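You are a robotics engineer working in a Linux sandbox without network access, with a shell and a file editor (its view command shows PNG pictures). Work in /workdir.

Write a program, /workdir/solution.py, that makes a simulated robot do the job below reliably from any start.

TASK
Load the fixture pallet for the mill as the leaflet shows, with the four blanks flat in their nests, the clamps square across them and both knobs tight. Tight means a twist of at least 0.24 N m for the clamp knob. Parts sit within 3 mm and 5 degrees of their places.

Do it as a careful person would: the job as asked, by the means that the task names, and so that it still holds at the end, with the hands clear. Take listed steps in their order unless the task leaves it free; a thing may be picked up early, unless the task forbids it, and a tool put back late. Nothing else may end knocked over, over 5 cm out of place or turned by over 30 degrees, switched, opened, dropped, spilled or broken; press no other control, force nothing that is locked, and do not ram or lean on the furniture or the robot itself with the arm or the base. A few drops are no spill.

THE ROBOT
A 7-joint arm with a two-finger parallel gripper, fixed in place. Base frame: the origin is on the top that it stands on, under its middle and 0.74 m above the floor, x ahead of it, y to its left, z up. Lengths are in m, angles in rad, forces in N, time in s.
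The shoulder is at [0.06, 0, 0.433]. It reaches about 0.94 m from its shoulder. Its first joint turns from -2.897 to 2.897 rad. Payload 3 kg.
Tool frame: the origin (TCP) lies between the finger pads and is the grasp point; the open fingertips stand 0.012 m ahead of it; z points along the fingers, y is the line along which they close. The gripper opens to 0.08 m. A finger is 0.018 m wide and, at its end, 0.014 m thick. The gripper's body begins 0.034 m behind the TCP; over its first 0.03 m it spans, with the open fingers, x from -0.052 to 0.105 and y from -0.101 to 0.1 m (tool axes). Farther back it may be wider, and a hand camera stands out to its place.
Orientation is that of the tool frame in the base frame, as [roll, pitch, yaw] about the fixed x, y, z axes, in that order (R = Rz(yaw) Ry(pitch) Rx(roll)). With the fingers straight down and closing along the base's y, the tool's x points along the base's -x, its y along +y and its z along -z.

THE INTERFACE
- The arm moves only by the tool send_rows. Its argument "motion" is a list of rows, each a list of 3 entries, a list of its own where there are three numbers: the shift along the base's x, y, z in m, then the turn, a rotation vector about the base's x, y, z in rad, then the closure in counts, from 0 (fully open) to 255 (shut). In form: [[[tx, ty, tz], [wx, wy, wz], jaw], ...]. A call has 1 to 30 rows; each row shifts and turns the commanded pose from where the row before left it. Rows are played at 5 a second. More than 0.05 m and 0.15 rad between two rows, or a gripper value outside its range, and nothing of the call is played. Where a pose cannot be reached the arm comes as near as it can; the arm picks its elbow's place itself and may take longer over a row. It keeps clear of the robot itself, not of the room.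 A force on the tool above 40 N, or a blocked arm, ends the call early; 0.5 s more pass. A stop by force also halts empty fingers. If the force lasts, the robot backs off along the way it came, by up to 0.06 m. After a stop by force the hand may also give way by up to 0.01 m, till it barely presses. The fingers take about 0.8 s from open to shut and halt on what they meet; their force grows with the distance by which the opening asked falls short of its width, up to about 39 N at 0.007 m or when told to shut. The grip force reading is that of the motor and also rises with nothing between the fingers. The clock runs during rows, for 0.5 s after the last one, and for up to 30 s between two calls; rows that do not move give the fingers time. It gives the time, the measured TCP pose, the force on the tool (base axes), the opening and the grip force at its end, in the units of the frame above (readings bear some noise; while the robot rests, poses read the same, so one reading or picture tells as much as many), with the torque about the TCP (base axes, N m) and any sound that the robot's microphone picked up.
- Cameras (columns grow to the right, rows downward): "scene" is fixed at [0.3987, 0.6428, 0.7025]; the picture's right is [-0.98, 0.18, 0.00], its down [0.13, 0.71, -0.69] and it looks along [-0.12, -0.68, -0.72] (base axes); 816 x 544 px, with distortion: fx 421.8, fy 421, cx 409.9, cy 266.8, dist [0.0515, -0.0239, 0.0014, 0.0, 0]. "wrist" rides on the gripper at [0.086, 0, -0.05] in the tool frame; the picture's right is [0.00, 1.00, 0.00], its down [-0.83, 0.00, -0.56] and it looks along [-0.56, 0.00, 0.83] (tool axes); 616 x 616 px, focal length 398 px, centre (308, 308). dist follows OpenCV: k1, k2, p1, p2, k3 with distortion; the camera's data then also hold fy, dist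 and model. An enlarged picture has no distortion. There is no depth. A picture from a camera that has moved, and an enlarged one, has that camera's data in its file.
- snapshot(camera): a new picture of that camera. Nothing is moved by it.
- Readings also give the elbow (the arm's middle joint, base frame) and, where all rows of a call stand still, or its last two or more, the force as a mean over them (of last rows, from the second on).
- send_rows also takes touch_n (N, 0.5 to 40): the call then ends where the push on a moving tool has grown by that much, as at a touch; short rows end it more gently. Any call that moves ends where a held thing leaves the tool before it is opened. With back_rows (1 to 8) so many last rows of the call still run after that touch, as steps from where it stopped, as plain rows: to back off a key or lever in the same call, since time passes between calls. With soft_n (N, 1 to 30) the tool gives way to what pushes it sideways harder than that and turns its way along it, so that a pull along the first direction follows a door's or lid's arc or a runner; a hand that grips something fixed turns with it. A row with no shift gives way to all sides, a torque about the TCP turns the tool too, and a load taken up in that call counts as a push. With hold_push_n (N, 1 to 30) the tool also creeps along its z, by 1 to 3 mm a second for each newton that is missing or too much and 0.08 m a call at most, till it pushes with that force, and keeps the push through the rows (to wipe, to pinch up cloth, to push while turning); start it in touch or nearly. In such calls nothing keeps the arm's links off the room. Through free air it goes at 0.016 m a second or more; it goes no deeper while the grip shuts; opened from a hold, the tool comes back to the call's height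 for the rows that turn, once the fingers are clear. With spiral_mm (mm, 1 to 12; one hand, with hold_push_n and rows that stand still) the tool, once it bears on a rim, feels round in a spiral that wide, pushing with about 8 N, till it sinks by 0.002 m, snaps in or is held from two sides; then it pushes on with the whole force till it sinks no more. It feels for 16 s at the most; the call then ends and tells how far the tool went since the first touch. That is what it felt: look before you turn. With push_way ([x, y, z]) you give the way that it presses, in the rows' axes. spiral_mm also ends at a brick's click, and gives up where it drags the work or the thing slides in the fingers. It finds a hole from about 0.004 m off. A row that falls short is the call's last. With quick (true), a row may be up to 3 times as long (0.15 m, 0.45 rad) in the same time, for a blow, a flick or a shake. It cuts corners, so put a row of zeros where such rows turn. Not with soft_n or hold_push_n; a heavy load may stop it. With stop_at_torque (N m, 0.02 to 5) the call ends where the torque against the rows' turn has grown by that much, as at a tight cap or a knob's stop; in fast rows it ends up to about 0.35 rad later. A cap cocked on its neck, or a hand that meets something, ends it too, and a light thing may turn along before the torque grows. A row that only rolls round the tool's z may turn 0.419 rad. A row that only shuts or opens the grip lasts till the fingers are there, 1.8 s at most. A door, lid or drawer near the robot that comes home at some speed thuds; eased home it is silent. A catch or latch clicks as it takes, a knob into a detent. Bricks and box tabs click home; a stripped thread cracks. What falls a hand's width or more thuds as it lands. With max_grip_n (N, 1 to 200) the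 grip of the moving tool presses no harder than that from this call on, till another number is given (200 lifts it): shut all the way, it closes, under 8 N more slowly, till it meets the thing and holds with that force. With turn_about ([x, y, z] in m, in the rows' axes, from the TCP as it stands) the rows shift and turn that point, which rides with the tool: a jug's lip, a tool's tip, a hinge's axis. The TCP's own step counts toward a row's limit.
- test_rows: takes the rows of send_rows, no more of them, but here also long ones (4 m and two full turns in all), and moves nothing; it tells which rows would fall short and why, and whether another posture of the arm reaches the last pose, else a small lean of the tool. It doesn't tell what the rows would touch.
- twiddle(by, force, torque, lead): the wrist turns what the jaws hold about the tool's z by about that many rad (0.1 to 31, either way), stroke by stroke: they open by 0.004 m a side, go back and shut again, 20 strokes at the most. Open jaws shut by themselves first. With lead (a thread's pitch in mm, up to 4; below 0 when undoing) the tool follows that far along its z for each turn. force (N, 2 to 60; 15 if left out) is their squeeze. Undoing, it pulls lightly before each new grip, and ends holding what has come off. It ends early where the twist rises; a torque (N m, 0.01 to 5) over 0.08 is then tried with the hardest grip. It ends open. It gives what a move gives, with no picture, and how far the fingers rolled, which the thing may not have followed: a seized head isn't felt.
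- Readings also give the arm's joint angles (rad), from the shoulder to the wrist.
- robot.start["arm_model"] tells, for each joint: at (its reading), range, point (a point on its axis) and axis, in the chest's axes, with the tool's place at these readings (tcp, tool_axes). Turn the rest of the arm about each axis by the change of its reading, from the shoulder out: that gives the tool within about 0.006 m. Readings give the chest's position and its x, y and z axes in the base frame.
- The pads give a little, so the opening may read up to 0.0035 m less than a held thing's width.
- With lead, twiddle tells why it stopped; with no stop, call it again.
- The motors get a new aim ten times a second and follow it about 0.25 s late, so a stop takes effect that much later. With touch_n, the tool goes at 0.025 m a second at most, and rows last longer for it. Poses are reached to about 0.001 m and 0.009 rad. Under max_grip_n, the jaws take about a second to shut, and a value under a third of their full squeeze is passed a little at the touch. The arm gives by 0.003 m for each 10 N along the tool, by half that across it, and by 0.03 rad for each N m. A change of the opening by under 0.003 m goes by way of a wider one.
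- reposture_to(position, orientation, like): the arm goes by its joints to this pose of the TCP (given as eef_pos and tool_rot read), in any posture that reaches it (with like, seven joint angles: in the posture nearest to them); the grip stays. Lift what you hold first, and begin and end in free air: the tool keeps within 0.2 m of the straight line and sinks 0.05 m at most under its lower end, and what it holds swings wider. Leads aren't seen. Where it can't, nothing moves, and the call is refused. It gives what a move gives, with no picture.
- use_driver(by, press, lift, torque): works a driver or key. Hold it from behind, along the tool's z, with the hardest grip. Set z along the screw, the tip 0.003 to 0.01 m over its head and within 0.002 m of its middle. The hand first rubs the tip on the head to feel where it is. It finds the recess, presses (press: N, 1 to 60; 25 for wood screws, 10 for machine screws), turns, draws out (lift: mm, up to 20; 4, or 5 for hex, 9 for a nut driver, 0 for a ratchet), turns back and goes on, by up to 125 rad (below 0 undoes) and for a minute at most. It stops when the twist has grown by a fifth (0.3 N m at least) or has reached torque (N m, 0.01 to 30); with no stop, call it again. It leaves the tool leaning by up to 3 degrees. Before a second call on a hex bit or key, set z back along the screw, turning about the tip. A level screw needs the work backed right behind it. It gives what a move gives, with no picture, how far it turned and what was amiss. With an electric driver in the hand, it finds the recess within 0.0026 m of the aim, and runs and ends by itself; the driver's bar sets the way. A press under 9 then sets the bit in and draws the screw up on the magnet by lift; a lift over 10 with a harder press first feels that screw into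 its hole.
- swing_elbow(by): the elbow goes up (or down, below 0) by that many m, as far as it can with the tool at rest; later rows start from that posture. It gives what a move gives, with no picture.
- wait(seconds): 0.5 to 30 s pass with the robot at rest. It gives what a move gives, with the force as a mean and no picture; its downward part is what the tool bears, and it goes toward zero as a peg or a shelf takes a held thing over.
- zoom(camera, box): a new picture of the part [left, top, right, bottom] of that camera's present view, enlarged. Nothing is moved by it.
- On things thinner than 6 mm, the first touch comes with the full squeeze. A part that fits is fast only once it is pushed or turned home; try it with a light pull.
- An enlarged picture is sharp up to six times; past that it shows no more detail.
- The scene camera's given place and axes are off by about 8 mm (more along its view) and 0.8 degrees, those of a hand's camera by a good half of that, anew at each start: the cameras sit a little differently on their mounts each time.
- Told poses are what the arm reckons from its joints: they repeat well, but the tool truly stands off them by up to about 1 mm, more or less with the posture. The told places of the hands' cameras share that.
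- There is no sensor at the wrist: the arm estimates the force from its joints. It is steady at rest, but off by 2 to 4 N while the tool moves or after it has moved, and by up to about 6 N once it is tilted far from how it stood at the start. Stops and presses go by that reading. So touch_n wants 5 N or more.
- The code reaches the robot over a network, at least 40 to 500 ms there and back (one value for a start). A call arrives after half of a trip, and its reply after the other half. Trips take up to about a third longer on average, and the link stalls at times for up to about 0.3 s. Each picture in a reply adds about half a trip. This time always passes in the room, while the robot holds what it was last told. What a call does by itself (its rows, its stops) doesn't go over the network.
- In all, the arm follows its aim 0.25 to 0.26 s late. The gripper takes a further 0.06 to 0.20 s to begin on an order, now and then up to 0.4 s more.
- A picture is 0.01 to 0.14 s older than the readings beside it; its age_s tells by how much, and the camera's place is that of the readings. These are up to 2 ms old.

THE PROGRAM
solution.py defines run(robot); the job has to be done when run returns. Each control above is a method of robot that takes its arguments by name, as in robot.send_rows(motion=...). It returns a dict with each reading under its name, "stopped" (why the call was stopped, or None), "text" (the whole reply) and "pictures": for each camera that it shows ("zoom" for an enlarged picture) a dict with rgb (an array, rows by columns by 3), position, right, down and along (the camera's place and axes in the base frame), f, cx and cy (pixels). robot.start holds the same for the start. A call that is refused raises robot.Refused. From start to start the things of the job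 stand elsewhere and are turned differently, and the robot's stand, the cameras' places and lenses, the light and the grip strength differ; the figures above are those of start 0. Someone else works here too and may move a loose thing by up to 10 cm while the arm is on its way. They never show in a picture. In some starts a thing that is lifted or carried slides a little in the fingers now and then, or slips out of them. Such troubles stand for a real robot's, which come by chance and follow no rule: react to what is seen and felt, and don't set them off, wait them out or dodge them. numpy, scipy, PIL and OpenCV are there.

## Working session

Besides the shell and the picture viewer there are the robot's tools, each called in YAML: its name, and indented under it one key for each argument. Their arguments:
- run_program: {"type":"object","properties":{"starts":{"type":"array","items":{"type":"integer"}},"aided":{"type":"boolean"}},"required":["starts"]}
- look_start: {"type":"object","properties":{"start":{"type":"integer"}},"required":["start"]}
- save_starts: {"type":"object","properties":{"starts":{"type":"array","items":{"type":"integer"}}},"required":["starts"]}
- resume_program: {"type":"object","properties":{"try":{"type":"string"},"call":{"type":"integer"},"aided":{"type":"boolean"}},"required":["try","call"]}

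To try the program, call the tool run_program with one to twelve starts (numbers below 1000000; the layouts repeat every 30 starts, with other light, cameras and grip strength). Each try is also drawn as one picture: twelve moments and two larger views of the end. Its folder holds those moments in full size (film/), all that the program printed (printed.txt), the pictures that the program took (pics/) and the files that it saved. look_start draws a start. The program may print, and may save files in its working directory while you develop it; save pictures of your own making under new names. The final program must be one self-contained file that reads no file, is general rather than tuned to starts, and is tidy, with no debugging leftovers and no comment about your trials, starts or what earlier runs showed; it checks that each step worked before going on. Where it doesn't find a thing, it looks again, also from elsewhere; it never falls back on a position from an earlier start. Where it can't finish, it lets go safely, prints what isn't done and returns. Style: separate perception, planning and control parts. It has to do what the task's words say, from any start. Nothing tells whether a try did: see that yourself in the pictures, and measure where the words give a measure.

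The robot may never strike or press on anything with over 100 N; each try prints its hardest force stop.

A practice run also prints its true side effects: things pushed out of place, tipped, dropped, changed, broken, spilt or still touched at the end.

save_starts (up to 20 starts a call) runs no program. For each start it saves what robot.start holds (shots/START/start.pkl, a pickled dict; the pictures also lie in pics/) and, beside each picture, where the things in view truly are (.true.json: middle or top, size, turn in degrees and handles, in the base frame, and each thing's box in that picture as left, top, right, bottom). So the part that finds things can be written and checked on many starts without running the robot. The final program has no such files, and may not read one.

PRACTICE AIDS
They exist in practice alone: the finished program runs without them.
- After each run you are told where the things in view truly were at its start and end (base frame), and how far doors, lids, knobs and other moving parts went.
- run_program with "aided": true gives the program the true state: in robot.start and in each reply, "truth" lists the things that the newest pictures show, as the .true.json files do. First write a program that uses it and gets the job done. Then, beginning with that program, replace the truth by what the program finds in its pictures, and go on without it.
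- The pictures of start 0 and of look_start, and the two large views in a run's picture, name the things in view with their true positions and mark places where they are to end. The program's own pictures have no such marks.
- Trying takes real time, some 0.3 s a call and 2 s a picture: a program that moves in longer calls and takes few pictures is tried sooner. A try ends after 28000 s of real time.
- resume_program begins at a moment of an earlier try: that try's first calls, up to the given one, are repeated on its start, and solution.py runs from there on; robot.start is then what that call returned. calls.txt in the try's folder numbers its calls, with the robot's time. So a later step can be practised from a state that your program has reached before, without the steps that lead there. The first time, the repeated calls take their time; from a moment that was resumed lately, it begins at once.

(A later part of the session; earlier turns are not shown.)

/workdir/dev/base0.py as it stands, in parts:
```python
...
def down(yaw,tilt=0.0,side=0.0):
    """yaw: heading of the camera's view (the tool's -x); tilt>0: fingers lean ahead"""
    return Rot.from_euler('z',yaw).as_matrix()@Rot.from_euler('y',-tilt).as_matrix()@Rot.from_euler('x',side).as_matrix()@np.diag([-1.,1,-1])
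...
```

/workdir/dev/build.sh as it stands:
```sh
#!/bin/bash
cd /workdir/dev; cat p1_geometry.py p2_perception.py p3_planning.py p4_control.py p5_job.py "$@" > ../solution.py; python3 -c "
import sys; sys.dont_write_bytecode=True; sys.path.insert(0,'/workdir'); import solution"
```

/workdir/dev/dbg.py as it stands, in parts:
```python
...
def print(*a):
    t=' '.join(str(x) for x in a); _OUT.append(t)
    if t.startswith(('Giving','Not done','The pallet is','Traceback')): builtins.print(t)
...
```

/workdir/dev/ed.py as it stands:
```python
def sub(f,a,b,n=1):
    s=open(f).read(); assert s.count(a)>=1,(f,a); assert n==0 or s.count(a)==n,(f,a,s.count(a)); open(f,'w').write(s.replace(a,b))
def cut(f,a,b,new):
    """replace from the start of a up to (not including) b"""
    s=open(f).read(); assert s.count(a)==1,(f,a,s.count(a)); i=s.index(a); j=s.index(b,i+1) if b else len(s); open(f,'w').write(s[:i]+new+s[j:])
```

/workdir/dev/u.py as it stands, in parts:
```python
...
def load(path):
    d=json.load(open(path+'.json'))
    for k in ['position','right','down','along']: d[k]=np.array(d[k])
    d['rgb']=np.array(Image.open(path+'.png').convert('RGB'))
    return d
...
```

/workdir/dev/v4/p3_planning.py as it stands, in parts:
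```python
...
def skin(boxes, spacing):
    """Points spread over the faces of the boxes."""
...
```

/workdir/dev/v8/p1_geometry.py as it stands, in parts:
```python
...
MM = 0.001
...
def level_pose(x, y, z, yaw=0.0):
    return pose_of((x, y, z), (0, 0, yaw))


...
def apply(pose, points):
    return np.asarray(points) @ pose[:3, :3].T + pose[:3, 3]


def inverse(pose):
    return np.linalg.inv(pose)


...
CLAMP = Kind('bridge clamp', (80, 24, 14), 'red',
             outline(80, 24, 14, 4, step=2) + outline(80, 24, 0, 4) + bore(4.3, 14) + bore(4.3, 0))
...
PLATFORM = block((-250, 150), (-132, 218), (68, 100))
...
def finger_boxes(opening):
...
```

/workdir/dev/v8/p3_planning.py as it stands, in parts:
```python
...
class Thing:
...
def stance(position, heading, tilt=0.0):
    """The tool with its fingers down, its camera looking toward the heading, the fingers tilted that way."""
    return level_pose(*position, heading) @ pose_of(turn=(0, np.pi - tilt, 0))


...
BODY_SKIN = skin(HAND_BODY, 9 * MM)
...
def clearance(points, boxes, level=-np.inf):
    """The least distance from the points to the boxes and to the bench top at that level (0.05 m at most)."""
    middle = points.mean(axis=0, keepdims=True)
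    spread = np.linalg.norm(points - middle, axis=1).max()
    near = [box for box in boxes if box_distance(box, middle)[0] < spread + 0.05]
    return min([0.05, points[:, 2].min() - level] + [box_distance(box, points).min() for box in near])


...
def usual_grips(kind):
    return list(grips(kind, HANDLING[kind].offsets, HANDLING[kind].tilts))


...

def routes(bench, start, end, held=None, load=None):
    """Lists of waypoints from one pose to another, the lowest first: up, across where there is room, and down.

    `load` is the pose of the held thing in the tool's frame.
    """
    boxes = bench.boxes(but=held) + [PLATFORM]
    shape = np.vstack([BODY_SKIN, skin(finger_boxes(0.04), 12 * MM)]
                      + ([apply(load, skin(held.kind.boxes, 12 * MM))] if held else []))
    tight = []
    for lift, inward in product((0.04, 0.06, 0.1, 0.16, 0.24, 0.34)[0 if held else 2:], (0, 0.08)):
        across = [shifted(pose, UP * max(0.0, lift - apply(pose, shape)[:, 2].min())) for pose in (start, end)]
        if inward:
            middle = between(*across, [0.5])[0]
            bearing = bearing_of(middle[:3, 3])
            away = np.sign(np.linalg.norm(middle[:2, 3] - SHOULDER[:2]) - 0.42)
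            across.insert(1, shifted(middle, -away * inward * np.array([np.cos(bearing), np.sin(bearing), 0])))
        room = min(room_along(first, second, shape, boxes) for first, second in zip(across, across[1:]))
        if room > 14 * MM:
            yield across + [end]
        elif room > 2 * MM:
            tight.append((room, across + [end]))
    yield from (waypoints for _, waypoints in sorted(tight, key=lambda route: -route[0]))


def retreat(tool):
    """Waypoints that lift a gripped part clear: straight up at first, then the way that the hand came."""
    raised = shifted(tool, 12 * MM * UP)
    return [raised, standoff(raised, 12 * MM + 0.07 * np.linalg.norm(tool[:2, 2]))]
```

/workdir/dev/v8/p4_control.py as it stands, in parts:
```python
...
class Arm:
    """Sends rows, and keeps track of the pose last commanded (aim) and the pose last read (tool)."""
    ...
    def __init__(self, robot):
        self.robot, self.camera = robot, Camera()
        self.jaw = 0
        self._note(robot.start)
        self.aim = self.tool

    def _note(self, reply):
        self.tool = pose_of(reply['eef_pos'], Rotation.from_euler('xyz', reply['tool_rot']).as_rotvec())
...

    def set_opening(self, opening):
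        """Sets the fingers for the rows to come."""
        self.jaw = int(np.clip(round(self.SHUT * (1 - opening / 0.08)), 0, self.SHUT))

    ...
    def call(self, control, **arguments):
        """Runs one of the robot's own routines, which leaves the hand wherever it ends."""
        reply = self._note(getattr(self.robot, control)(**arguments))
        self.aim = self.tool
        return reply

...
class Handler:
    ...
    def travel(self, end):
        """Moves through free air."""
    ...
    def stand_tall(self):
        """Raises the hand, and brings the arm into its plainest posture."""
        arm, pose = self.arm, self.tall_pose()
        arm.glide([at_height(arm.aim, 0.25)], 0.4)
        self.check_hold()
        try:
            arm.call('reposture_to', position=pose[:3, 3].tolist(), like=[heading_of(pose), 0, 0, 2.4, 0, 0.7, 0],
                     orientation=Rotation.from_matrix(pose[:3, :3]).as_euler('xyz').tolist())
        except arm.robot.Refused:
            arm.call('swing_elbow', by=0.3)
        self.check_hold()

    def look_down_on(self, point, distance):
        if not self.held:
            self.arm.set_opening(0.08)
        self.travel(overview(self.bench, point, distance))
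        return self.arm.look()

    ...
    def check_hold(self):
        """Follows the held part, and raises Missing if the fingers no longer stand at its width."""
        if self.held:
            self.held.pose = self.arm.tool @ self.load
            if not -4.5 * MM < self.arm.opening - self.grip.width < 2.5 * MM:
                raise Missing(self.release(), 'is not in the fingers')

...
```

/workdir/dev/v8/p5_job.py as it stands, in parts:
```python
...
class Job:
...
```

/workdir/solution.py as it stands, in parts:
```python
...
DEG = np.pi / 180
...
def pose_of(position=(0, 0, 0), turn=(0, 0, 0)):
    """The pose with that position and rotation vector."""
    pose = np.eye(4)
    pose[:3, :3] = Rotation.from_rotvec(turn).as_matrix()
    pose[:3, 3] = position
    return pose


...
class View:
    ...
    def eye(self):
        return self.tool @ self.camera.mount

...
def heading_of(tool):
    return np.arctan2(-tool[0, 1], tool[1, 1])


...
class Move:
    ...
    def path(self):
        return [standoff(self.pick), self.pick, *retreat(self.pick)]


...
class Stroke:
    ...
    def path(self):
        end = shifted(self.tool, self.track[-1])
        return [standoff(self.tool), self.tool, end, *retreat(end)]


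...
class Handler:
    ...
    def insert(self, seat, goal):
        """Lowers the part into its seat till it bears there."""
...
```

```bash
cd /workdir; cat > /tmp/fk.py <<'E'
import pickle,sys,glob,numpy as np
sys.dont_write_bytecode=True; sys.path.insert(0,'/workdir')
from solution import *
np.set_printoptions(precision=3,suppress=True,linewidth=200)
for f in sorted(glob.glob('shots/*/start.pkl'))[:30:4]:
    s=pickle.load(open(f,'rb')); print(f,s['chest position'],np.array(s['chest axes']).ravel(),s['eef_pos'],s['tool_rot'],np.array(s['arm_model']['tool_axes']).ravel())
s=pickle.load(open('shots/0/start.pkl','rb')); m=s['arm_model']
T0=pose_of(s['eef_pos'],Rotation.from_euler('xyz',s['tool_rot']).as_rotvec())
def fk(q):
    pose=np.eye(4)
    for p,a,t in zip(np.add(m['point'],s['chest position']),m['axis'],np.array(q)-m['at']):
        pose=pose@pose_of(p,np.multiply(a,t))@pose_of(-p)
    return pose@T0
print(fk([ 1.223,-0.963,-2.7,1.855,2.337,-0.508,-2.489]))
for first in ([ 1.223,-0.963,-2.7,1.855,2.337,-0.508,-2.489],[1.304,-0.703,-2.854,1.908,2.808,-0.574,-2.906]):
  first=np.array(first)
  for bend in (2.7,2.5):
    straight=first*(1,0,1,0,1,0,1)+(0,0,0,bend,0,0,0); plain=np.array((first[0]+first[2],0,0,bend,0,0,0))
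    print('bend',bend)
    for a,b in ((first,straight),(straight,plain)):
        for q in np.linspace(a,b,6)[1:]:
            T=fk(q); print(q,T[:3,3],T[:3,2],round(heading_of(T)/DEG))
E
python3 /tmp/fk.py; cat dev/ed.py; cat dev/dbg.py
```

```text
shots/0/start.pkl [-0.0001, 0.0, 0.4331] [ 1. -0.  0.  0.  1.  0.  0.  0.  1.] [0.2143, 0.451, 0.3448] [3.141, 0.0, -3.142] [-1.     0.001  0.     0.001  1.    -0.    -0.    -0.    -1.   ]
shots/12/start.pkl [0.0002, 0.0003, 0.4329] [ 1. -0.  0.  0.  1.  0.  0.  0.  1.] [0.4766, 0.0339, 0.3148] [3.141, 0.0, 3.142] [-1.  0.  0.  0.  1.  0. -0.  0. -1.]
shots/16/start.pkl [-0.0001, -0.0, 0.4331] [1. 0. 0. 0. 1. 0. 0. 0. 1.] [0.4741, -0.0721, 0.2844] [3.141, -0.001, -3.141] [-1.     0.     0.001  0.     1.     0.001 -0.001  0.001 -1.   ]
shots/2/start.pkl [0.0001, 0.0001, 0.433] [1. 0. 0. 0. 1. 0. 0. 0. 1.] [0.4261, -0.2668, 0.2806] [3.141, 0.0, -3.142] [-1.  0.  0.  0.  1.  0. -0.  0. -1.]
shots/6/start.pkl [0.0001, 0.0001, 0.4328] [ 1. -0.  0.  0.  1.  0.  0.  0.  1.] [0.5082, 0.2177, 0.2907] [3.141, 0.0, -3.142] [-1.  0.  0.  0.  1. -0. -0. -0. -1.]
[[ 0.001  1.     0.001  0.033]
 [ 1.    -0.001 -0.003 -0.452]
 [-0.003  0.001 -1.     0.038]
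 [ 0.     0.     0.     1.   ]]
bend 2.7
[ 1.223 -0.77  -2.7    2.024  2.337 -0.406 -2.489] [ 0.036 -0.451  0.087] [ 0.01  -0.103 -0.995] -87
[ 1.223 -0.578 -2.7    2.193  2.337 -0.305 -2.489] [ 0.037 -0.44   0.131] [ 0.019 -0.195 -0.981] -84
[ 1.223 -0.385 -2.7    2.362  2.337 -0.203 -2.489] [ 0.036 -0.419  0.17 ] [ 0.028 -0.278 -0.96 ] -81
[ 1.223 -0.193 -2.7    2.531  2.337 -0.102 -2.489] [ 0.034 -0.392  0.201] [ 0.035 -0.355 -0.934] -79
[ 1.223  0.    -2.7    2.7    2.337  0.    -2.489] [ 0.03  -0.359  0.224] [ 0.041 -0.426 -0.904] -77
[ 0.683  0.    -2.16   2.7    1.87   0.    -1.991] [ 0.012 -0.393  0.239] [ 0.041 -0.426 -0.904] -78
[ 0.143  0.    -1.62   2.7    1.402  0.    -1.493] [ 0.013 -0.43   0.256] [ 0.041 -0.426 -0.904] -80
[-0.397  0.    -1.08   2.7    0.935  0.    -0.996] [ 0.032 -0.462  0.272] [ 0.041 -0.426 -0.904] -81
[-0.937  0.    -0.54   2.7    0.467  0.    -0.498] [ 0.065 -0.483  0.284] [ 0.041 -0.426 -0.904] -83
[-1.477  0.     0.     2.7    0.     0.     0.   ] [ 0.105 -0.487  0.288] [ 0.041 -0.426 -0.904] -85
bend 2.5
[ 1.223 -0.77  -2.7    1.984  2.337 -0.406 -2.489] [ 0.033 -0.471  0.094] [ 0.008 -0.141 -0.99 ] -87
[ 1.223 -0.578 -2.7    2.113  2.337 -0.305 -2.489] [ 0.034 -0.48   0.149] [ 0.017 -0.271 -0.963] -85
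[ 1.223 -0.385 -2.7    2.242  2.337 -0.203 -2.489] [ 0.035 -0.48   0.201] [ 0.029 -0.39  -0.92 ] -82
[ 1.223 -0.193 -2.7    2.371  2.337 -0.102 -2.489] [ 0.037 -0.472  0.247] [ 0.042 -0.499 -0.866] -80
[ 1.223  0.    -2.7    2.5    2.337  0.    -2.489] [ 0.039 -0.458  0.288] [ 0.057 -0.596 -0.801] -78
[ 0.683  0.    -2.16   2.5    1.87   0.    -1.991] [ 0.021 -0.488  0.309] [ 0.057 -0.596 -0.801] -79
[ 0.143  0.    -1.62   2.5    1.402  0.    -1.493] [ 0.022 -0.52   0.334] [ 0.057 -0.596 -0.801] -80
[-0.397  0.    -1.08   2.5    0.935  0.    -0.996] [ 0.04  -0.549  0.356] [ 0.057 -0.596 -0.801] -82
[-0.937  0.    -0.54   2.5    0.467  0.    -0.498] [ 0.073 -0.567  0.372] [ 0.057 -0.596 -0.801] -83
[-1.477  0.     0.     2.5    0.     0.     0.   ] [ 0.113 -0.571  0.378] [ 0.057 -0.596 -0.801] -85
bend 2.7
[ 1.304 -0.562 -2.854  2.066  2.808 -0.459 -2.906] [ 0.036 -0.435  0.158] [ 0.004 -0.094 -0.996] -88
[ 1.304 -0.422 -2.854  2.225  2.808 -0.344 -2.906] [ 0.038 -0.415  0.177] [ 0.004 -0.182 -0.983] -87
[ 1.304 -0.281 -2.854  2.383  2.808 -0.23  -2.906] [ 0.039 -0.392  0.193] [ 0.005 -0.267 -0.964] -86
[ 1.304 -0.141 -2.854  2.542  2.808 -0.115 -2.906] [ 0.039 -0.365  0.206] [ 0.007 -0.349 -0.937] -85
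[ 1.304  0.    -2.854  2.7    2.808  0.    -2.906] [ 0.038 -0.335  0.214] [ 0.01  -0.427 -0.904] -84
[ 0.733  0.    -2.283  2.7    2.246  0.    -2.325] [-0.001 -0.361  0.226] [ 0.01  -0.427 -0.904] -85
[ 0.162  0.    -1.712  2.7    1.685  0.    -1.744] [-0.019 -0.403  0.246] [ 0.009 -0.427 -0.904] -86
[-0.408  0.    -1.142  2.7    1.123  0.    -1.162] [-0.01  -0.446  0.266] [ 0.009 -0.427 -0.904] -87
[-0.979  0.    -0.571  2.7    0.562  0.    -0.581] [ 0.023 -0.478  0.282] [ 0.009 -0.428 -0.904] -88
[-1.55  0.    0.    2.7   0.    0.    0.  ] [ 0.07  -0.489  0.288] [ 0.009 -0.428 -0.904] -89
bend 2.5
[ 1.304 -0.562 -2.854  2.026  2.808 -0.459 -2.906] [ 0.034 -0.455  0.167] [ 0.003 -0.133 -0.991] -89
[ 1.304 -0.422 -2.854  2.145  2.808 -0.344 -2.906] [ 0.036 -0.455  0.196] [ 0.002 -0.259 -0.966] -87
[ 1.304 -0.281 -2.854  2.263  2.808 -0.23  -2.906] [ 0.037 -0.452  0.224] [ 0.003 -0.38  -0.925] -86
[ 1.304 -0.141 -2.854  2.382  2.808 -0.115 -2.906] [ 0.039 -0.446  0.251] [ 0.007 -0.494 -0.87 ] -85
[ 1.304  0.    -2.854  2.5    2.808  0.    -2.906] [ 0.04  -0.436  0.275] [ 0.013 -0.598 -0.801] -84
[ 0.733  0.    -2.283  2.5    2.246  0.    -2.325] [ 0.001 -0.46   0.292] [ 0.013 -0.598 -0.801] -85
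[ 0.162  0.    -1.712  2.5    1.685  0.    -1.744] [-0.017 -0.496  0.319] [ 0.013 -0.598 -0.801] -86
[-0.408  0.    -1.142  2.5    1.123  0.    -1.162] [-0.009 -0.535  0.348] [ 0.013 -0.598 -0.801] -87
[-0.979  0.    -0.571  2.5    0.562  0.    -0.581] [ 0.025 -0.563  0.37 ] [ 0.013 -0.599 -0.801] -88
[-1.55  0.    0.    2.5   0.    0.    0.  ] [ 0.072 -0.573  0.378] [ 0.013 -0.599 -0.801] -89
def sub(f,a,b,n=1):
    s=open(f).read(); assert s.count(a)>=1,(f,a); assert n==0 or s.count(a)==n,(f,a,s.count(a)); open(f,'w').write(s.replace(a,b))
def cut(f,a,b,new):
    """replace from the start of a up to (not including) b"""
    s=open(f).read(); assert s.count(a)==1,(f,a,s.count(a)); i=s.index(a); j=s.index(b,i+1) if b else len(s); open(f,'w').write(s[:i]+new+s[j:])


# ---------------- development logging (not part of the final program) ----------------
import pickle, time, traceback
np.set_printoptions(precision=2, suppress=True, linewidth=200)
LOG=[]; FITS=[]; NPIC=[0]
import builtins
_OUT=[]
def print(*a):
    t=' '.join(str(x) for x in a); _OUT.append(t)
    if t.startswith(('Giving','Not done','The pallet is','Traceback')): builtins.print(t)
def ps(p): return '(%.1f %.1f %.1f; %.1f lean %.1f)'%(*p[:3,3]*1000,yaw_of(p)/DEG,lean_of(p)/DEG)
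def kkey(k): return k.name if k.upright is k else k.name+'#%d'%k.upright.toppled.index(k)
class Spy:
    def __init__(s,r): s._r=r; s.Refused=r.Refused; s.start=r.start; s.n=0; s.keep(r.start,'start',{})
    def keep(s,d,tag,kw):
        e={k:v for k,v in d.items() if k!='pictures'}; e['tag']=tag; e['kw']=kw; e['n']=s.n
        e['pictures']={c:{k:v for k,v in p.items() if k!='rgb'} for c,p in d.get('pictures',{}).items()}
        LOG.append(e)
    def __getattr__(s,name):
        def f(**kw):
            d=getattr(s._r,name)(**kw); s.n+=1; s.keep(d,name,kw)
            if d.get('pictures'): NPIC[0]+=1
            if name=='test_rows':
                if d.get('would fall short'): print('      [%d] test:'%s.n,d['would fall short'][:90])
            elif 'eef_pos' in d:
                known=('t:','eef_pos','tool_rot','ft_force','moment','grip_width','finger_force','joint angles','elbow','chest','mean force','joints allow','stops so far')
                extra=[l.replace('the force on the tool changed by as much as was asked','touch').split('; the commanded pose now')[0] for l in d['text'].split('\n') if not l.startswith(known)]
                o={k:v for k,v in kw.items() if k!='motion'}
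                if extra or set(o)-{'touch_n'}: print('      [%d] t%.0f'%(s.n,d['t']),name,o,np.array(d['eef_pos'])*1000,'F',d['ft_force'],'M',d['moment'],'w%.1f'%(d['grip_width']*1000),extra)
            return d
        return f
_fit_pose=fit_pose
QUIET=[0]
def fit_pose(view,kind,guess,span,slack=None,hiders=()):
    f=_fit_pose(view,kind,guess,span,slack,hiders)
    if not QUIET[0]:
        d=inverse(guess)@f.pose
        print('    fit #%d'%view.n,kind.name,'d',d[:3,3]*1000,turn_between(np.eye(4),d)/DEG,'s%.2f n%d'%(f.support,f.samples))
        FITS.append(dict(n=view.n,kind=kkey(kind),guess=guess,pose=f.pose,span=span,slack=slack,hiders=list(hiders),mount=view.camera.mount,mat=view.camera.mat))
    return f
_look=Arm.look
def look(self):
    v=_look(self); v.n=NPIC[0]-1; return v
Arm.look=look
def quiet(fn):
    def g(*a,**k):
        QUIET[0]+=1
        try: return fn(*a,**k)
        finally: QUIET[0]-=1
    return g
find_parts=quiet(find_parts); find_pallet=quiet(find_pallet); _cal=quiet(calibrate)
def calibrate(camera,views,pallet):
    p,m=_cal(camera,views,pallet); d=inverse(NOMINAL_MOUNT)@camera.mount
    print('calibrated',ps(p),'misfit %.2f'%m,d[:3,3]*1000,turn_between(np.eye(4),d)*1000,len(views)); return p,m
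def after(cls,name,fn):
    old=getattr(cls,name)
    def g(self,*a,**k):
        r=old(self,*a,**k); fn(self,r,*a,**k); return r
    setattr(cls,name,g)
def before(cls,name,fn):
    old=getattr(cls,name)
    def g(self,*a,**k):
        fn(self,*a,**k); return old(self,*a,**k)
    setattr(cls,name,g)
def stock(s): return ' '.join('%s(%.0f,%.0f)'%(t.kind.name.split()[-1],*t.pose[:2,3]*1000) for t in s.bench.things if not t.fitted)
Job.take_stock=quiet(Job.take_stock)
after(Job,'take_stock',lambda s,r,v: print('stock #%d'%v[-1].n,stock(s)))
STATES={}
def dump(s,seat):
    b=s.bench; k=s.seats.index(seat)
    STATES[k]=dict(call=s.arm.robot.n,k=k,pallet=b.pallet,leaflet=b.leaflet,things=[(kkey(t.kind),t.pose,t.fitted) for t in b.things],mount=s.arm.camera.mount,mat=s.arm.camera.mat,jaw=s.arm.jaw)
    print('== %d'%k,seat.kind.name,seat.x,seat.y,'call',s.arm.robot.n,'cpu %.0f'%time.process_time())
before(Job,'complete',dump)
before(Handler,'grasp',lambda s,m: print('  pick',ps(m.start),'hold',m.grip.hold[:3,3]*1000,kkey(m.thing.kind),'turn %.0f tilt %.0f open %.0f cost %.1f'%(wrist_turn(m.pick)/DEG,np.arccos(min(1,-m.pick[2,2]))/DEG,m.grip.opening*1000,m.cost),'put turn %.0f'%(wrist_turn(m.goal@m.grip.hold)/DEG) if m.goal is not None else 'RELAY'))
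after(Handler,'pick',lambda s,r,m: print('    held w%.1f'%(s.arm.opening*1000),'load',s.load[:3,3]*1000,'q',s.arm.joints))
after(Handler,'height_left',lambda s,r,seat,home,goal: print('    left %.1f'%(r*1000),(s.arm.tool[:3,3]-home[:3,3])*1000))
after(Handler,'put_down',lambda s,r,g: print('    set down',ps(g)))
before(Handler,'stroke',lambda s,k: print('  STROKE',kkey(k.thing.kind),ps(k.thing.pose),'tool',k.tool[:3,3]*1000,k.tool[:3,2],'shift',k.track[-1]*1000,'cost %.1f'%k.cost))
SEARCHES=[]; _find=quiet(find_anyhow)
def find_anyhow(views,kind,boxes,level,around,radius,likely,hints=()):
    t=time.process_time(); r=_find(views,kind,boxes,level,around,radius,likely,hints)
    SEARCHES.append(dict(views=[v.n for v in views],kind=kkey(kind),boxes=boxes,level=level,around=around,radius=radius,likely=likely,hints=[(kkey(h.kind),h.pose) for h in hints],mount=views[0].camera.mount,mat=views[0].camera.mat,found=[(kkey(x.kind),x.pose,x.support) for x in r[:3]]))
    print('  FIND %d'%(len(SEARCHES)-1),'v%d'%len(views),'at (%.0f,%.0f) r%.0f'%(*around[:2]*1000,radius*1000),'%.0fs:'%(time.process_time()-t),' '.join('%s(%.0f,%.0f,%.0f l%.0f)%.2f'%(kkey(x.kind).split()[-1],*x.centre*1000,lean_of(x.pose)/DEG,x.support) for x in r[:3]))
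    return r
_sq=Job.square_clamp
def square_clamp(s,x):
    global fit_level
    old=fit_level; fit_level=quiet(old)
    try: return _sq(s,x)
    finally: fit_level=old
Job.square_clamp=square_clamp
RESUME=None
def resume(job):
    st=RESUME; KINDS={kkey(k):k for k in globals().values() if isinstance(k,Kind)}; b=job.bench
    b.pallet=st['pallet']; b.leaflet=st['leaflet']; b.things=[Thing(KINDS[n],p,f) for n,p,f in st['things']]
    job.arm.camera.mount=st['mount']; job.arm.camera.mat=st['mat']; job.arm.jaw=st['jaw']
    for seat in job.seats[:st['k']]: seat.thing=min((t for t in b.things if t.fitted and t.kind is seat.kind),key=lambda t: apart(t.pose,seat.pose(b.pallet)))
_survey=Job.survey; _complete=Job.complete
Job.survey=lambda s: resume(s) if RESUME else _survey(s)
Job.complete=lambda s,seat: None if seat.thing else _complete(s,seat)
_run=run
def run(robot):
    try: _run(Spy(robot))
    except Exception: print(traceback.format_exc())
    finally:
        for n,o in (('log',LOG),('fits',FITS),('states',STATES),('searches',SEARCHES)): pickle.dump(o,open(n+'.pkl','wb'))
        print('END cpu %.0f'%time.process_time()); open('dbg.txt','w').write('\n'.join(_OUT)+'\n')
STOP=[None]
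_c2=Job.complete
def _complete2(s,seat):
    if STOP[0] is not None and s.seats.index(seat)>STOP[0]: raise Stuck('practice stop')
    return _c2(s,seat)
Job.complete=_complete2
after(Bench,'move_pallet',lambda s,r,p: print('  PALLET moved to',ps(p)))
def _lt(s,r):
    print('  TWIST %.2f'%r,[(f['moment'][2],round(f['grip_width']*1000,1)) for f in LOG[-8:]],LOG[-2]['finger_force'])
after(Handler,'last_turn',_lt)
```

```bash
cd /workdir/dev; cat > /tmp/e1.py <<'E'
import sys; sys.path.insert(0,'/workdir/dev')
from ed import *
sub('p3_planning.py','''def routes(bench, start, end, held=None, load=None):
    """Lists of waypoints from one pose to another, the lowest first: up, across where there is room, and down.

    `load` is the pose of the held thing in the tool's frame.
    """
    boxes = bench.boxes(but=held) + [PLATFORM]
    shape = np.vstack([BODY_SKIN, skin(finger_boxes(0.04), 12 * MM)]
                      + ([apply(load, skin(held.kind.boxes, 12 * MM))] if held else []))
    tight = []
''','''def loaded_hand(held, load):
    """Points on the hand and on the thing that it holds, whose pose in the tool's frame is the load."""
    return np.vstack([BODY_SKIN, skin(finger_boxes(0.04), 12 * MM)]
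                     + ([apply(load, skin(held.kind.boxes, 12 * MM))] if held else []))


def routes(bench, start, end, held=None, load=None):
    """Lists of waypoints from one pose to another, the lowest first: up, across where there is room, and down."""
    boxes, shape = bench.boxes(but=held) + [PLATFORM], loaded_hand(held, load)
    tight = []
''')
sub('p3_planning.py','''def retreat(tool):''','''def plain_posture(bearing):
    """Joint angles with the elbow up, nothing twisted, and the fingers down."""
    return np.array([bearing, 0, 0, 2.4, 0, 0.7, 0])


def unwinding(joints, bend):
    """Joint angles, in short steps, from a twisted posture to the plain one, by way of an elbow bent so far.

    With the upper arm upright and the wrist straight, the rolling joints line up and can turn against each other.
    """
    bearing, elbow = joints[0] + joints[2], np.array([0, 0, 0, bend, 0, 0, 0])
    stages = [joints, elbow + joints * (1, 0, 1, 0, 1, 0, 1), elbow + (bearing, 0, 0, 0, 0, 0, 0), plain_posture(bearing)]
    return [step for start, end in zip(stages, stages[1:])
            for step in np.linspace(start, end, int(np.abs(end - start).max() / 0.6) + 2)[1:]]


def retreat(tool):''')
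sub('p3_planning.py','''    stages = [joints, elbow + joints * (1, 0, 1, 0, 1, 0, 1), elbow + (bearing, 0, 0, 0, 0, 0, 0), plain_posture(bearing)]
''','''    lined_up, untwisted = elbow + joints * (1, 0, 1, 0, 1, 0, 1), elbow + (bearing, 0, 0, 0, 0, 0, 0)
    stages = [joints, lined_up, untwisted, plain_posture(bearing)]
''')
sub('p4_control.py','''        self.aim = self.tool

    def _note''','''        self.aim = self.first_pose = self.tool

    def _note''')
sub('p4_control.py','''    def set_opening(self, opening):''','''    def pose_at(self, joints):
        """The tool's pose at other joint angles, by the arm's model of itself."""
        model, chest, pose = self.robot.start['arm_model'], self.robot.start['chest position'], np.eye(4)
        for point, axis, turn in zip(np.add(model['point'], chest), np.array(model['axis']), joints - model['at']):
            pose = pose @ pose_of(point, axis * turn) @ pose_of(-point)
        return pose @ self.first_pose

    def reposture(self, pose, joints):
        """Goes by the joints to a pose, in the posture nearest to those angles. Returns whether there was a way."""
        try:
            self.call('reposture_to', position=pose[:3, 3].tolist(), like=joints.tolist(),
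                      orientation=Rotation.from_matrix(pose[:3, :3]).as_euler('xyz').tolist())
        except self.robot.Refused:
            return False
        return True

    def set_opening(self, opening):''')
cut('p4_control.py','''        try:
            arm.call('reposture_to', position=pose[:3, 3].tolist(), like=[heading''','''    def look_down_on''','''        if not arm.reposture(pose, plain_posture(heading_of(pose))):
            self.unwind()
            if not arm.reposture(pose, plain_posture(heading_of(pose))):
                arm.call('swing_elbow', by=0.3)
        self.check_hold()

    def unwind(self):
        """Takes the twists out of the arm step by step, if the hand has room for that."""
        arm, shape, boxes = self.arm, loaded_hand(self.held, self.load), self.bench.boxes(but=self.held) + [PLATFORM]
        for bend in (2.7, 2.5, 2.3):
            steps = [(arm.pose_at(joints), joints) for joints in unwinding(arm.joints, bend)]
            if all(clearance(apply(pose, shape), boxes, self.bench.level) > 30 * MM for pose, _ in steps):
                for pose, joints in steps:
                    arm.reposture(pose, joints)
                    self.check_hold()
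                return

''')
E
python3 /tmp/e1.py; cat > /tmp/diag2.py <<E

import pickle
S0=pickle.loads($(python3 -c "
import pickle
s=pickle.load(open('/workdir/shots/0/start.pkl','rb')); print(repr(pickle.dumps({k:s[k] for k in ('arm_model','chest position','eef_pos','tool_rot')})))"))
def run(robot):
    np.set_printoptions(precision=3,suppress=True,linewidth=200)
    job=Job(robot); arm=job.arm; arm.jaw=255; h=job.handler
    print('has model','arm_model' in robot.start)
    robot.start['arm_model']=S0['arm_model']; robot.start['chest position']=S0['chest position']
    arm.first_pose=pose_of(S0['eef_pos'],Rotation.from_euler('xyz',S0['tool_rot']).as_rotvec())
    job.bench.pallet=level_pose(0.5,-0.31,0,0)
    grip=usual_grips(CLAMP)[0]; h.held=Thing(CLAMP,arm.tool@inverse(grip.hold)); h.load=inverse(grip.hold); h.grip=grip
    old=Arm.reposture
    def rp(s,pose,j):
        r=old(s,pose,j); print('reposture',r,'asked',j,'got',s.joints,s.tool[:3,3],s.opening); return r
    Arm.reposture=rp
    h.travel(stance((0.431,-0.31,0.15),0)); print('arrived',arm.tool[:3,3],arm.joints,arm.opening)
E
./build.sh /tmp/diag2.py; awk 'length>120' p*.py
```

```text
(no output)
```

resume_program:
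  try: "053_start122"
  call: 303
  aided: true

```text
start 122: the program ran to its end; ended at 595 s after 25 calls; force stops 0; side effects: bridge clamp is still touched; picture: runs/055_start122/film.png
truly, at the start (base frame, m): nest bar middle [0.284, -0.322, 0.009], turned -87.0 degrees; nest bar middle [0.227, -0.381, 0.009], turned 87.0 degrees; bar blank middle [0.787, -0.232, 0.018], turned 179.0 degrees; bar blank middle [0.786, -0.296, 0.018], turned 179.0 degrees; bar blank middle [0.784, -0.359, 0.018], turned 179.0 degrees; bar blank middle [0.783, -0.423, 0.018], turned 179.0 degrees; dowel pin middle [0.632, -0.168, 0.019], turned 142.0 degrees; dowel pin middle [0.6, -0.143, 0.019], turned 142.0 degrees; dowel pin middle [0.569, -0.119, 0.019], turned 142.0 degrees; dowel pin middle [0.537, -0.094, 0.019], turned 142.0 degrees; setting post middle [0.479, -0.179, 0.019], turned 164.0 degrees; bridge clamp middle [0.273, -0.11, 0.007], turned 177.0 degrees; thrust collar middle [0.449, -0.125, 0.005], turned -168.0 degrees; bridge clamp middle [0.123, -0.244, 0.007], turned -161.0 degrees; thrust collar middle [0.387, -0.125, 0.005], turned 161.0 degrees; clamp knob middle [0.148, -0.435, 0.011], turned -178.0 degrees
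truly, at the end (base frame, m): nest bar middle [0.5, -0.237, 0.029], turned 0.0 degrees; nest bar middle [0.5, -0.383, 0.029], turned -180.0 degrees; bar blank middle [0.402, -0.31, 0.038], turned 90.0 degrees; bar blank middle [0.46, -0.31, 0.038], turned 90.0 degrees; bar blank middle [0.54, -0.309, 0.038], turned 90.0 degrees; bar blank middle [0.598, -0.31, 0.038], turned 90.0 degrees; dowel pin middle [0.37, -0.383, 0.02], turned 91.0 degrees; dowel pin middle [0.37, -0.238, 0.02], turned 120.0 degrees; setting post middle [0.5, -0.31, 0.031], turned 164.0 degrees; bridge clamp middle [0.569, -0.31, 0.051], turned -180.0 degrees; thrust collar middle [0.449, -0.125, 0.005], turned -168.0 degrees; bridge clamp middle [0.43, -0.309, 0.143], turned -180.0 degrees; thrust collar middle [0.387, -0.125, 0.005], turned 161.0 degrees; clamp knob middle [0.148, -0.435, 0.011], turned -178.0 degrees; clamp knob middle [0.119, -0.329, 0.011], turned -155.0 degrees; fixture pallet middle [0.5, -0.31, 0.038], turned 180.0 degrees
has model True
reposture False asked [-0.614  0.     0.     2.4    0.     0.7    0.   ] got [ 1.302 -0.703 -2.852  1.908  2.805 -0.572 -2.904] [ 0.033 -0.45   0.137] 0.0238
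reposture True asked [ 1.302 -0.351 -2.852  2.304  2.805 -0.286 -2.904] got [ 1.229 -0.356 -2.742  2.325  2.641 -0.29  -2.726] [ 0.038 -0.404  0.186] 0.0238
reposture True asked [ 1.302  0.    -2.852  2.7    2.805  0.    -2.904] got [ 1.155  0.    -2.704  2.702  2.794  0.003 -2.89 ] [ 0.037 -0.335  0.214] 0.0238
reposture True asked [ 0.732  0.    -2.282  2.7    2.244  0.    -2.323] got [ 1.134  0.    -2.683  2.7    2.236 -0.002 -2.316] [-0.001 -0.361  0.226] 0.0238
reposture True asked [ 0.161  0.    -1.711  2.7    1.683  0.    -1.742] got [ 1.108  0.    -2.658  2.698  1.691 -0.002 -1.754] [-0.019 -0.403  0.246] 0.0238
reposture True asked [-0.409  0.    -1.141  2.7    1.122  0.    -1.162] got [ 1.082 -0.002 -2.634  2.697  1.131 -0.002 -1.176] [-0.011 -0.446  0.266] 0.0238
reposture True asked [-0.98   0.    -0.57   2.7    0.561  0.    -0.581] got [ 1.058 -0.002 -2.611  2.7    0.538  0.    -0.567] [ 0.023 -0.478  0.282] 0.0238
reposture True asked [-1.55  0.    0.    2.7   0.    0.    0.  ] got [ 1.025  0.    -2.58   2.698 -0.014  0.005  0.005] [ 0.07  -0.49   0.288] 0.0238
reposture True asked [-1.55  0.    0.    2.55  0.    0.35  0.  ] got [ 1.007  0.    -2.559  2.55  -0.005  0.349  0.007] [ 0.07  -0.5    0.297] 0.0238
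reposture True asked [-1.55  0.    0.    2.4   0.    0.7   0.  ] got [ 0.988 -0.003 -2.539  2.398 -0.002  0.698  0.002] [ 0.07  -0.5    0.318] 0.0238
reposture False asked [-0.614  0.     0.     2.4    0.     0.7    0.   ] got [ 0.988 -0.003 -2.539  2.398 -0.002  0.698  0.002] [ 0.07  -0.5    0.318] 0.0238
arrived [ 0.431 -0.309  0.149] [ 1.658 -0.525 -2.459  2.381 -0.789  0.463 -0.136] 0.0238
```

```bash
cd /workdir/dev; cat > /tmp/e2.py <<'E'
import sys; sys.path.insert(0,'/workdir/dev')
from ed import *
cut('p3_planning.py','''    With the upper arm upright and the wrist straight''','''    stages = [joints''','''    With the upper arm nearly upright and the wrist straight, the rolling joints can turn against each other.
    """
    bearing, bends = joints[0] + joints[2], np.array([0, np.copysign(0.3, joints[1]), 0, bend, 0, 0, 0])
    lined_up, untwisted = bends + joints * (1, 0, 1, 0, 1, 0, 1), bends + (bearing, 0, 0, 0, 0, 0, 0)
''')
E
python3 /tmp/e2.py; ./build.sh /tmp/diag2.py; awk 'length>120' p*.py
```

```text
(no output)
```

resume_program:
  try: "053_start122"
  call: 303
  aided: true

```text
start 122: the program ran to its end; ended at 580 s after 24 calls; force stops 0; side effects: bridge clamp is still touched; picture: runs/056_start122/film.png
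truly, at the start (base frame, m): nest bar middle [0.284, -0.322, 0.009], turned -87.0 degrees; nest bar middle [0.227, -0.381, 0.009], turned 87.0 degrees; bar blank middle [0.787, -0.232, 0.018], turned 179.0 degrees; bar blank middle [0.786, -0.296, 0.018], turned 179.0 degrees; bar blank middle [0.784, -0.359, 0.018], turned 179.0 degrees; bar blank middle [0.783, -0.423, 0.018], turned 179.0 degrees; dowel pin middle [0.632, -0.168, 0.019], turned 142.0 degrees; dowel pin middle [0.6, -0.143, 0.019], turned 142.0 degrees; dowel pin middle [0.569, -0.119, 0.019], turned 142.0 degrees; dowel pin middle [0.537, -0.094, 0.019], turned 142.0 degrees; setting post middle [0.479, -0.179, 0.019], turned 164.0 degrees; bridge clamp middle [0.273, -0.11, 0.007], turned 177.0 degrees; thrust collar middle [0.449, -0.125, 0.005], turned -168.0 degrees; bridge clamp middle [0.123, -0.244, 0.007], turned -161.0 degrees; thrust collar middle [0.387, -0.125, 0.005], turned 161.0 degrees; clamp knob middle [0.148, -0.435, 0.011], turned -178.0 degrees
truly, at the end (base frame, m): nest bar middle [0.5, -0.237, 0.029], turned 0.0 degrees; nest bar middle [0.5, -0.383, 0.029], turned -180.0 degrees; bar blank middle [0.402, -0.31, 0.038], turned 90.0 degrees; bar blank middle [0.46, -0.31, 0.038], turned 90.0 degrees; bar blank middle [0.54, -0.309, 0.038], turned 90.0 degrees; bar blank middle [0.598, -0.31, 0.038], turned 90.0 degrees; dowel pin middle [0.37, -0.383, 0.02], turned 91.0 degrees; dowel pin middle [0.37, -0.238, 0.02], turned 120.0 degrees; setting post middle [0.5, -0.31, 0.031], turned 164.0 degrees; bridge clamp middle [0.569, -0.31, 0.051], turned -180.0 degrees; thrust collar middle [0.449, -0.125, 0.005], turned -168.0 degrees; bridge clamp middle [0.431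, -0.311, 0.144], turned -180.0 degrees; thrust collar middle [0.387, -0.125, 0.005], turned 161.0 degrees; clamp knob middle [0.148, -0.435, 0.011], turned -178.0 degrees; clamp knob middle [0.119, -0.329, 0.011], turned -155.0 degrees; fixture pallet middle [0.5, -0.31, 0.038], turned 180.0 degrees
has model True
reposture False asked [-0.614  0.     0.     2.4    0.     0.7    0.   ] got [ 1.302 -0.703 -2.85   1.909  2.803 -0.571 -2.901] [ 0.034 -0.45   0.136] 0.0238
reposture True asked [ 1.302 -0.501 -2.85   2.304  2.803 -0.285 -2.901] got [ 1.196 -0.51  -2.679  2.349  2.492 -0.298 -2.559] [ 0.051 -0.364  0.13 ] 0.0238
reposture True asked [ 1.302 -0.3   -2.85   2.7    2.803  0.    -2.901] got [ 1.332 -0.295 -2.857  2.707  2.735  0.005 -2.808] [ 0.059 -0.259  0.127] 0.0238
reposture True asked [ 0.732 -0.3   -2.28   2.7    2.242  0.    -2.321] got [ 0.723 -0.3   -2.267  2.702  2.218 -0.005 -2.292] [ 0.054 -0.312  0.151] 0.0238
reposture True asked [ 0.162 -0.3   -1.71   2.7    1.682  0.    -1.741] got [ 0.173 -0.26  -1.723  2.707  1.663  0.038 -1.705] [ 0.042 -0.393  0.212] 0.0238
reposture True asked [-0.408 -0.3   -1.14   2.7    1.121  0.    -1.16 ] got [-0.403 -0.311 -1.152  2.707  1.066 -0.005 -1.112] [ 0.031 -0.464  0.307] 0.0238
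reposture True asked [-0.978 -0.3   -0.57   2.7    0.561  0.    -0.58 ] got [-0.97  -0.3   -0.578  2.7    0.546 -0.005 -0.571] [ 0.04  -0.502  0.4  ] 0.0238
reposture True asked [-1.548 -0.3    0.     2.7    0.     0.     0.   ] got [-1.545 -0.298  0.     2.7    0.019 -0.003 -0.016] [ 0.071 -0.51   0.439] 0.0238
reposture True asked [-1.548 -0.15   0.     2.55   0.     0.35   0.   ] got [-1.553 -0.148  0.003  2.55   0.     0.347 -0.002] [ 0.071 -0.515  0.373] 0.0238
reposture True asked [-1.548  0.     0.     2.4    0.     0.7    0.   ] got [-1.538  0.002 -0.01   2.4   -0.003  0.7    0.002] [ 0.071 -0.499  0.318] 0.0238
reposture True asked [-0.614  0.     0.     2.4    0.     0.7    0.   ] got [-0.794 -0.223  0.188  2.698  0.072  0.667 -0.047] [ 0.387 -0.23   0.3  ] 0.0238
arrived [ 0.431 -0.311  0.15 ] [-0.843  0.389  0.122  2.429 -0.14   0.328 -0.6  ] 0.0238
```

```bash
cd /workdir/dev; ./build.sh; mkdir -p v9; cp p*.py v9/; cd ..; md5sum solution.py; diff solution.py runs/053_start128/solution.py; python3 -m pyflakes solution.py 2>&1 | head
```

```text
a2811d4710f935452de42a73a2d6cd9e  solution.py
1440,1445d1439
< def loaded_hand(held, load):
<     """Points on the hand and on the thing that it holds, whose pose in the tool's frame is the load."""
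<     return np.vstack([BODY_SKIN, skin(finger_boxes(0.04), 12 * MM)]
<                      + ([apply(load, skin(held.kind.boxes, 12 * MM))] if held else []))
< 
< 
1447,1448c1441,1447
<     """Lists of waypoints from one pose to another, the lowest first: up, across where there is room, and down."""
<     boxes, shape = bench.boxes(but=held) + [PLATFORM], loaded_hand(held, load)
---
>     """Lists of waypoints from one pose to another, the lowest first: up, across where there is room, and down.
> 
>     `load` is the pose of the held thing in the tool's frame.
>     """
>     boxes = bench.boxes(but=held) + [PLATFORM]
>     shape = np.vstack([BODY_SKIN, skin(finger_boxes(0.04), 12 * MM)]
>                       + ([apply(load, skin(held.kind.boxes, 12 * MM))] if held else []))
1465,1481d1463
< def plain_posture(bearing):
<     """Joint angles with the elbow up, nothing twisted, and the fingers down."""
<     return np.array([bearing, 0, 0, 2.4, 0, 0.7, 0])
< 
< 
< def unwinding(joints, bend):
<     """Joint angles, in short steps, from a twisted posture to the plain one, by way of an elbow bent so far.
< 
<     With the upper arm nearly upright and the wrist straight, the rolling joints can turn against each other.
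<     """
<     bearing, bends = joints[0] + joints[2], np.array([0, np.copysign(0.3, joints[1]), 0, bend, 0, 0, 0])
<     lined_up, untwisted = bends + joints * (1, 0, 1, 0, 1, 0, 1), bends + (bearing, 0, 0, 0, 0, 0, 0)
<     stages = [joints, lined_up, untwisted, plain_posture(bearing)]
<     return [step for start, end in zip(stages, stages[1:])
<             for step in np.linspace(start, end, int(np.abs(end - start).max() / 0.6) + 2)[1:]]
< 
< 
1511c1493
<         self.aim = self.first_pose = self.tool
---
>         self.aim = self.tool
1583,1598d1564
<     def pose_at(self, joints):
<         """The tool's pose at other joint angles, by the arm's model of itself."""
<         model, chest, pose = self.robot.start['arm_model'], self.robot.start['chest position'], np.eye(4)
<         for point, axis, turn in zip(np.add(model['point'], chest), np.array(model['axis']), joints - model['at']):
<             pose = pose @ pose_of(point, axis * turn) @ pose_of(-point)
<         return pose @ self.first_pose
< 
<     def reposture(self, pose, joints):
<         """Goes by the joints to a pose, in the posture nearest to those angles. Returns whether there was a way."""
<         try:
<             self.call('reposture_to', position=pose[:3, 3].tolist(), like=joints.tolist(),
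<                       orientation=Rotation.from_matrix(pose[:3, :3]).as_euler('xyz').tolist())
<         except self.robot.Refused:
<             return False
<         return True
< 
1677,1680c1643,1647
<         if not arm.reposture(pose, plain_posture(heading_of(pose))):
<             self.unwind()
<             if not arm.reposture(pose, plain_posture(heading_of(pose))):
<                 arm.call('swing_elbow', by=0.3)
---
>         try:
>             arm.call('reposture_to', position=pose[:3, 3].tolist(), like=[heading_of(pose), 0, 0, 2.4, 0, 0.7, 0],
>                      orientation=Rotation.from_matrix(pose[:3, :3]).as_euler('xyz').tolist())
>         except arm.robot.Refused:
>             arm.call('swing_elbow', by=0.3)
1682,1692d1648
< 
<     def unwind(self):
<         """Takes the twists out of the arm step by step, if the hand has room for that."""
<         arm, shape, boxes = self.arm, loaded_hand(self.held, self.load), self.bench.boxes(but=self.held) + [PLATFORM]
<         for bend in (2.7, 2.5, 2.3):
<             steps = [(arm.pose_at(joints), joints) for joints in unwinding(arm.joints, bend)]
<             if all(clearance(apply(pose, shape), boxes, self.bench.level) > 30 * MM for pose, _ in steps):
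<                 for pose, joints in steps:
<                     arm.reposture(pose, joints)
<                     self.check_hold()
<                 return
python3.13: No module named pyflakes
```

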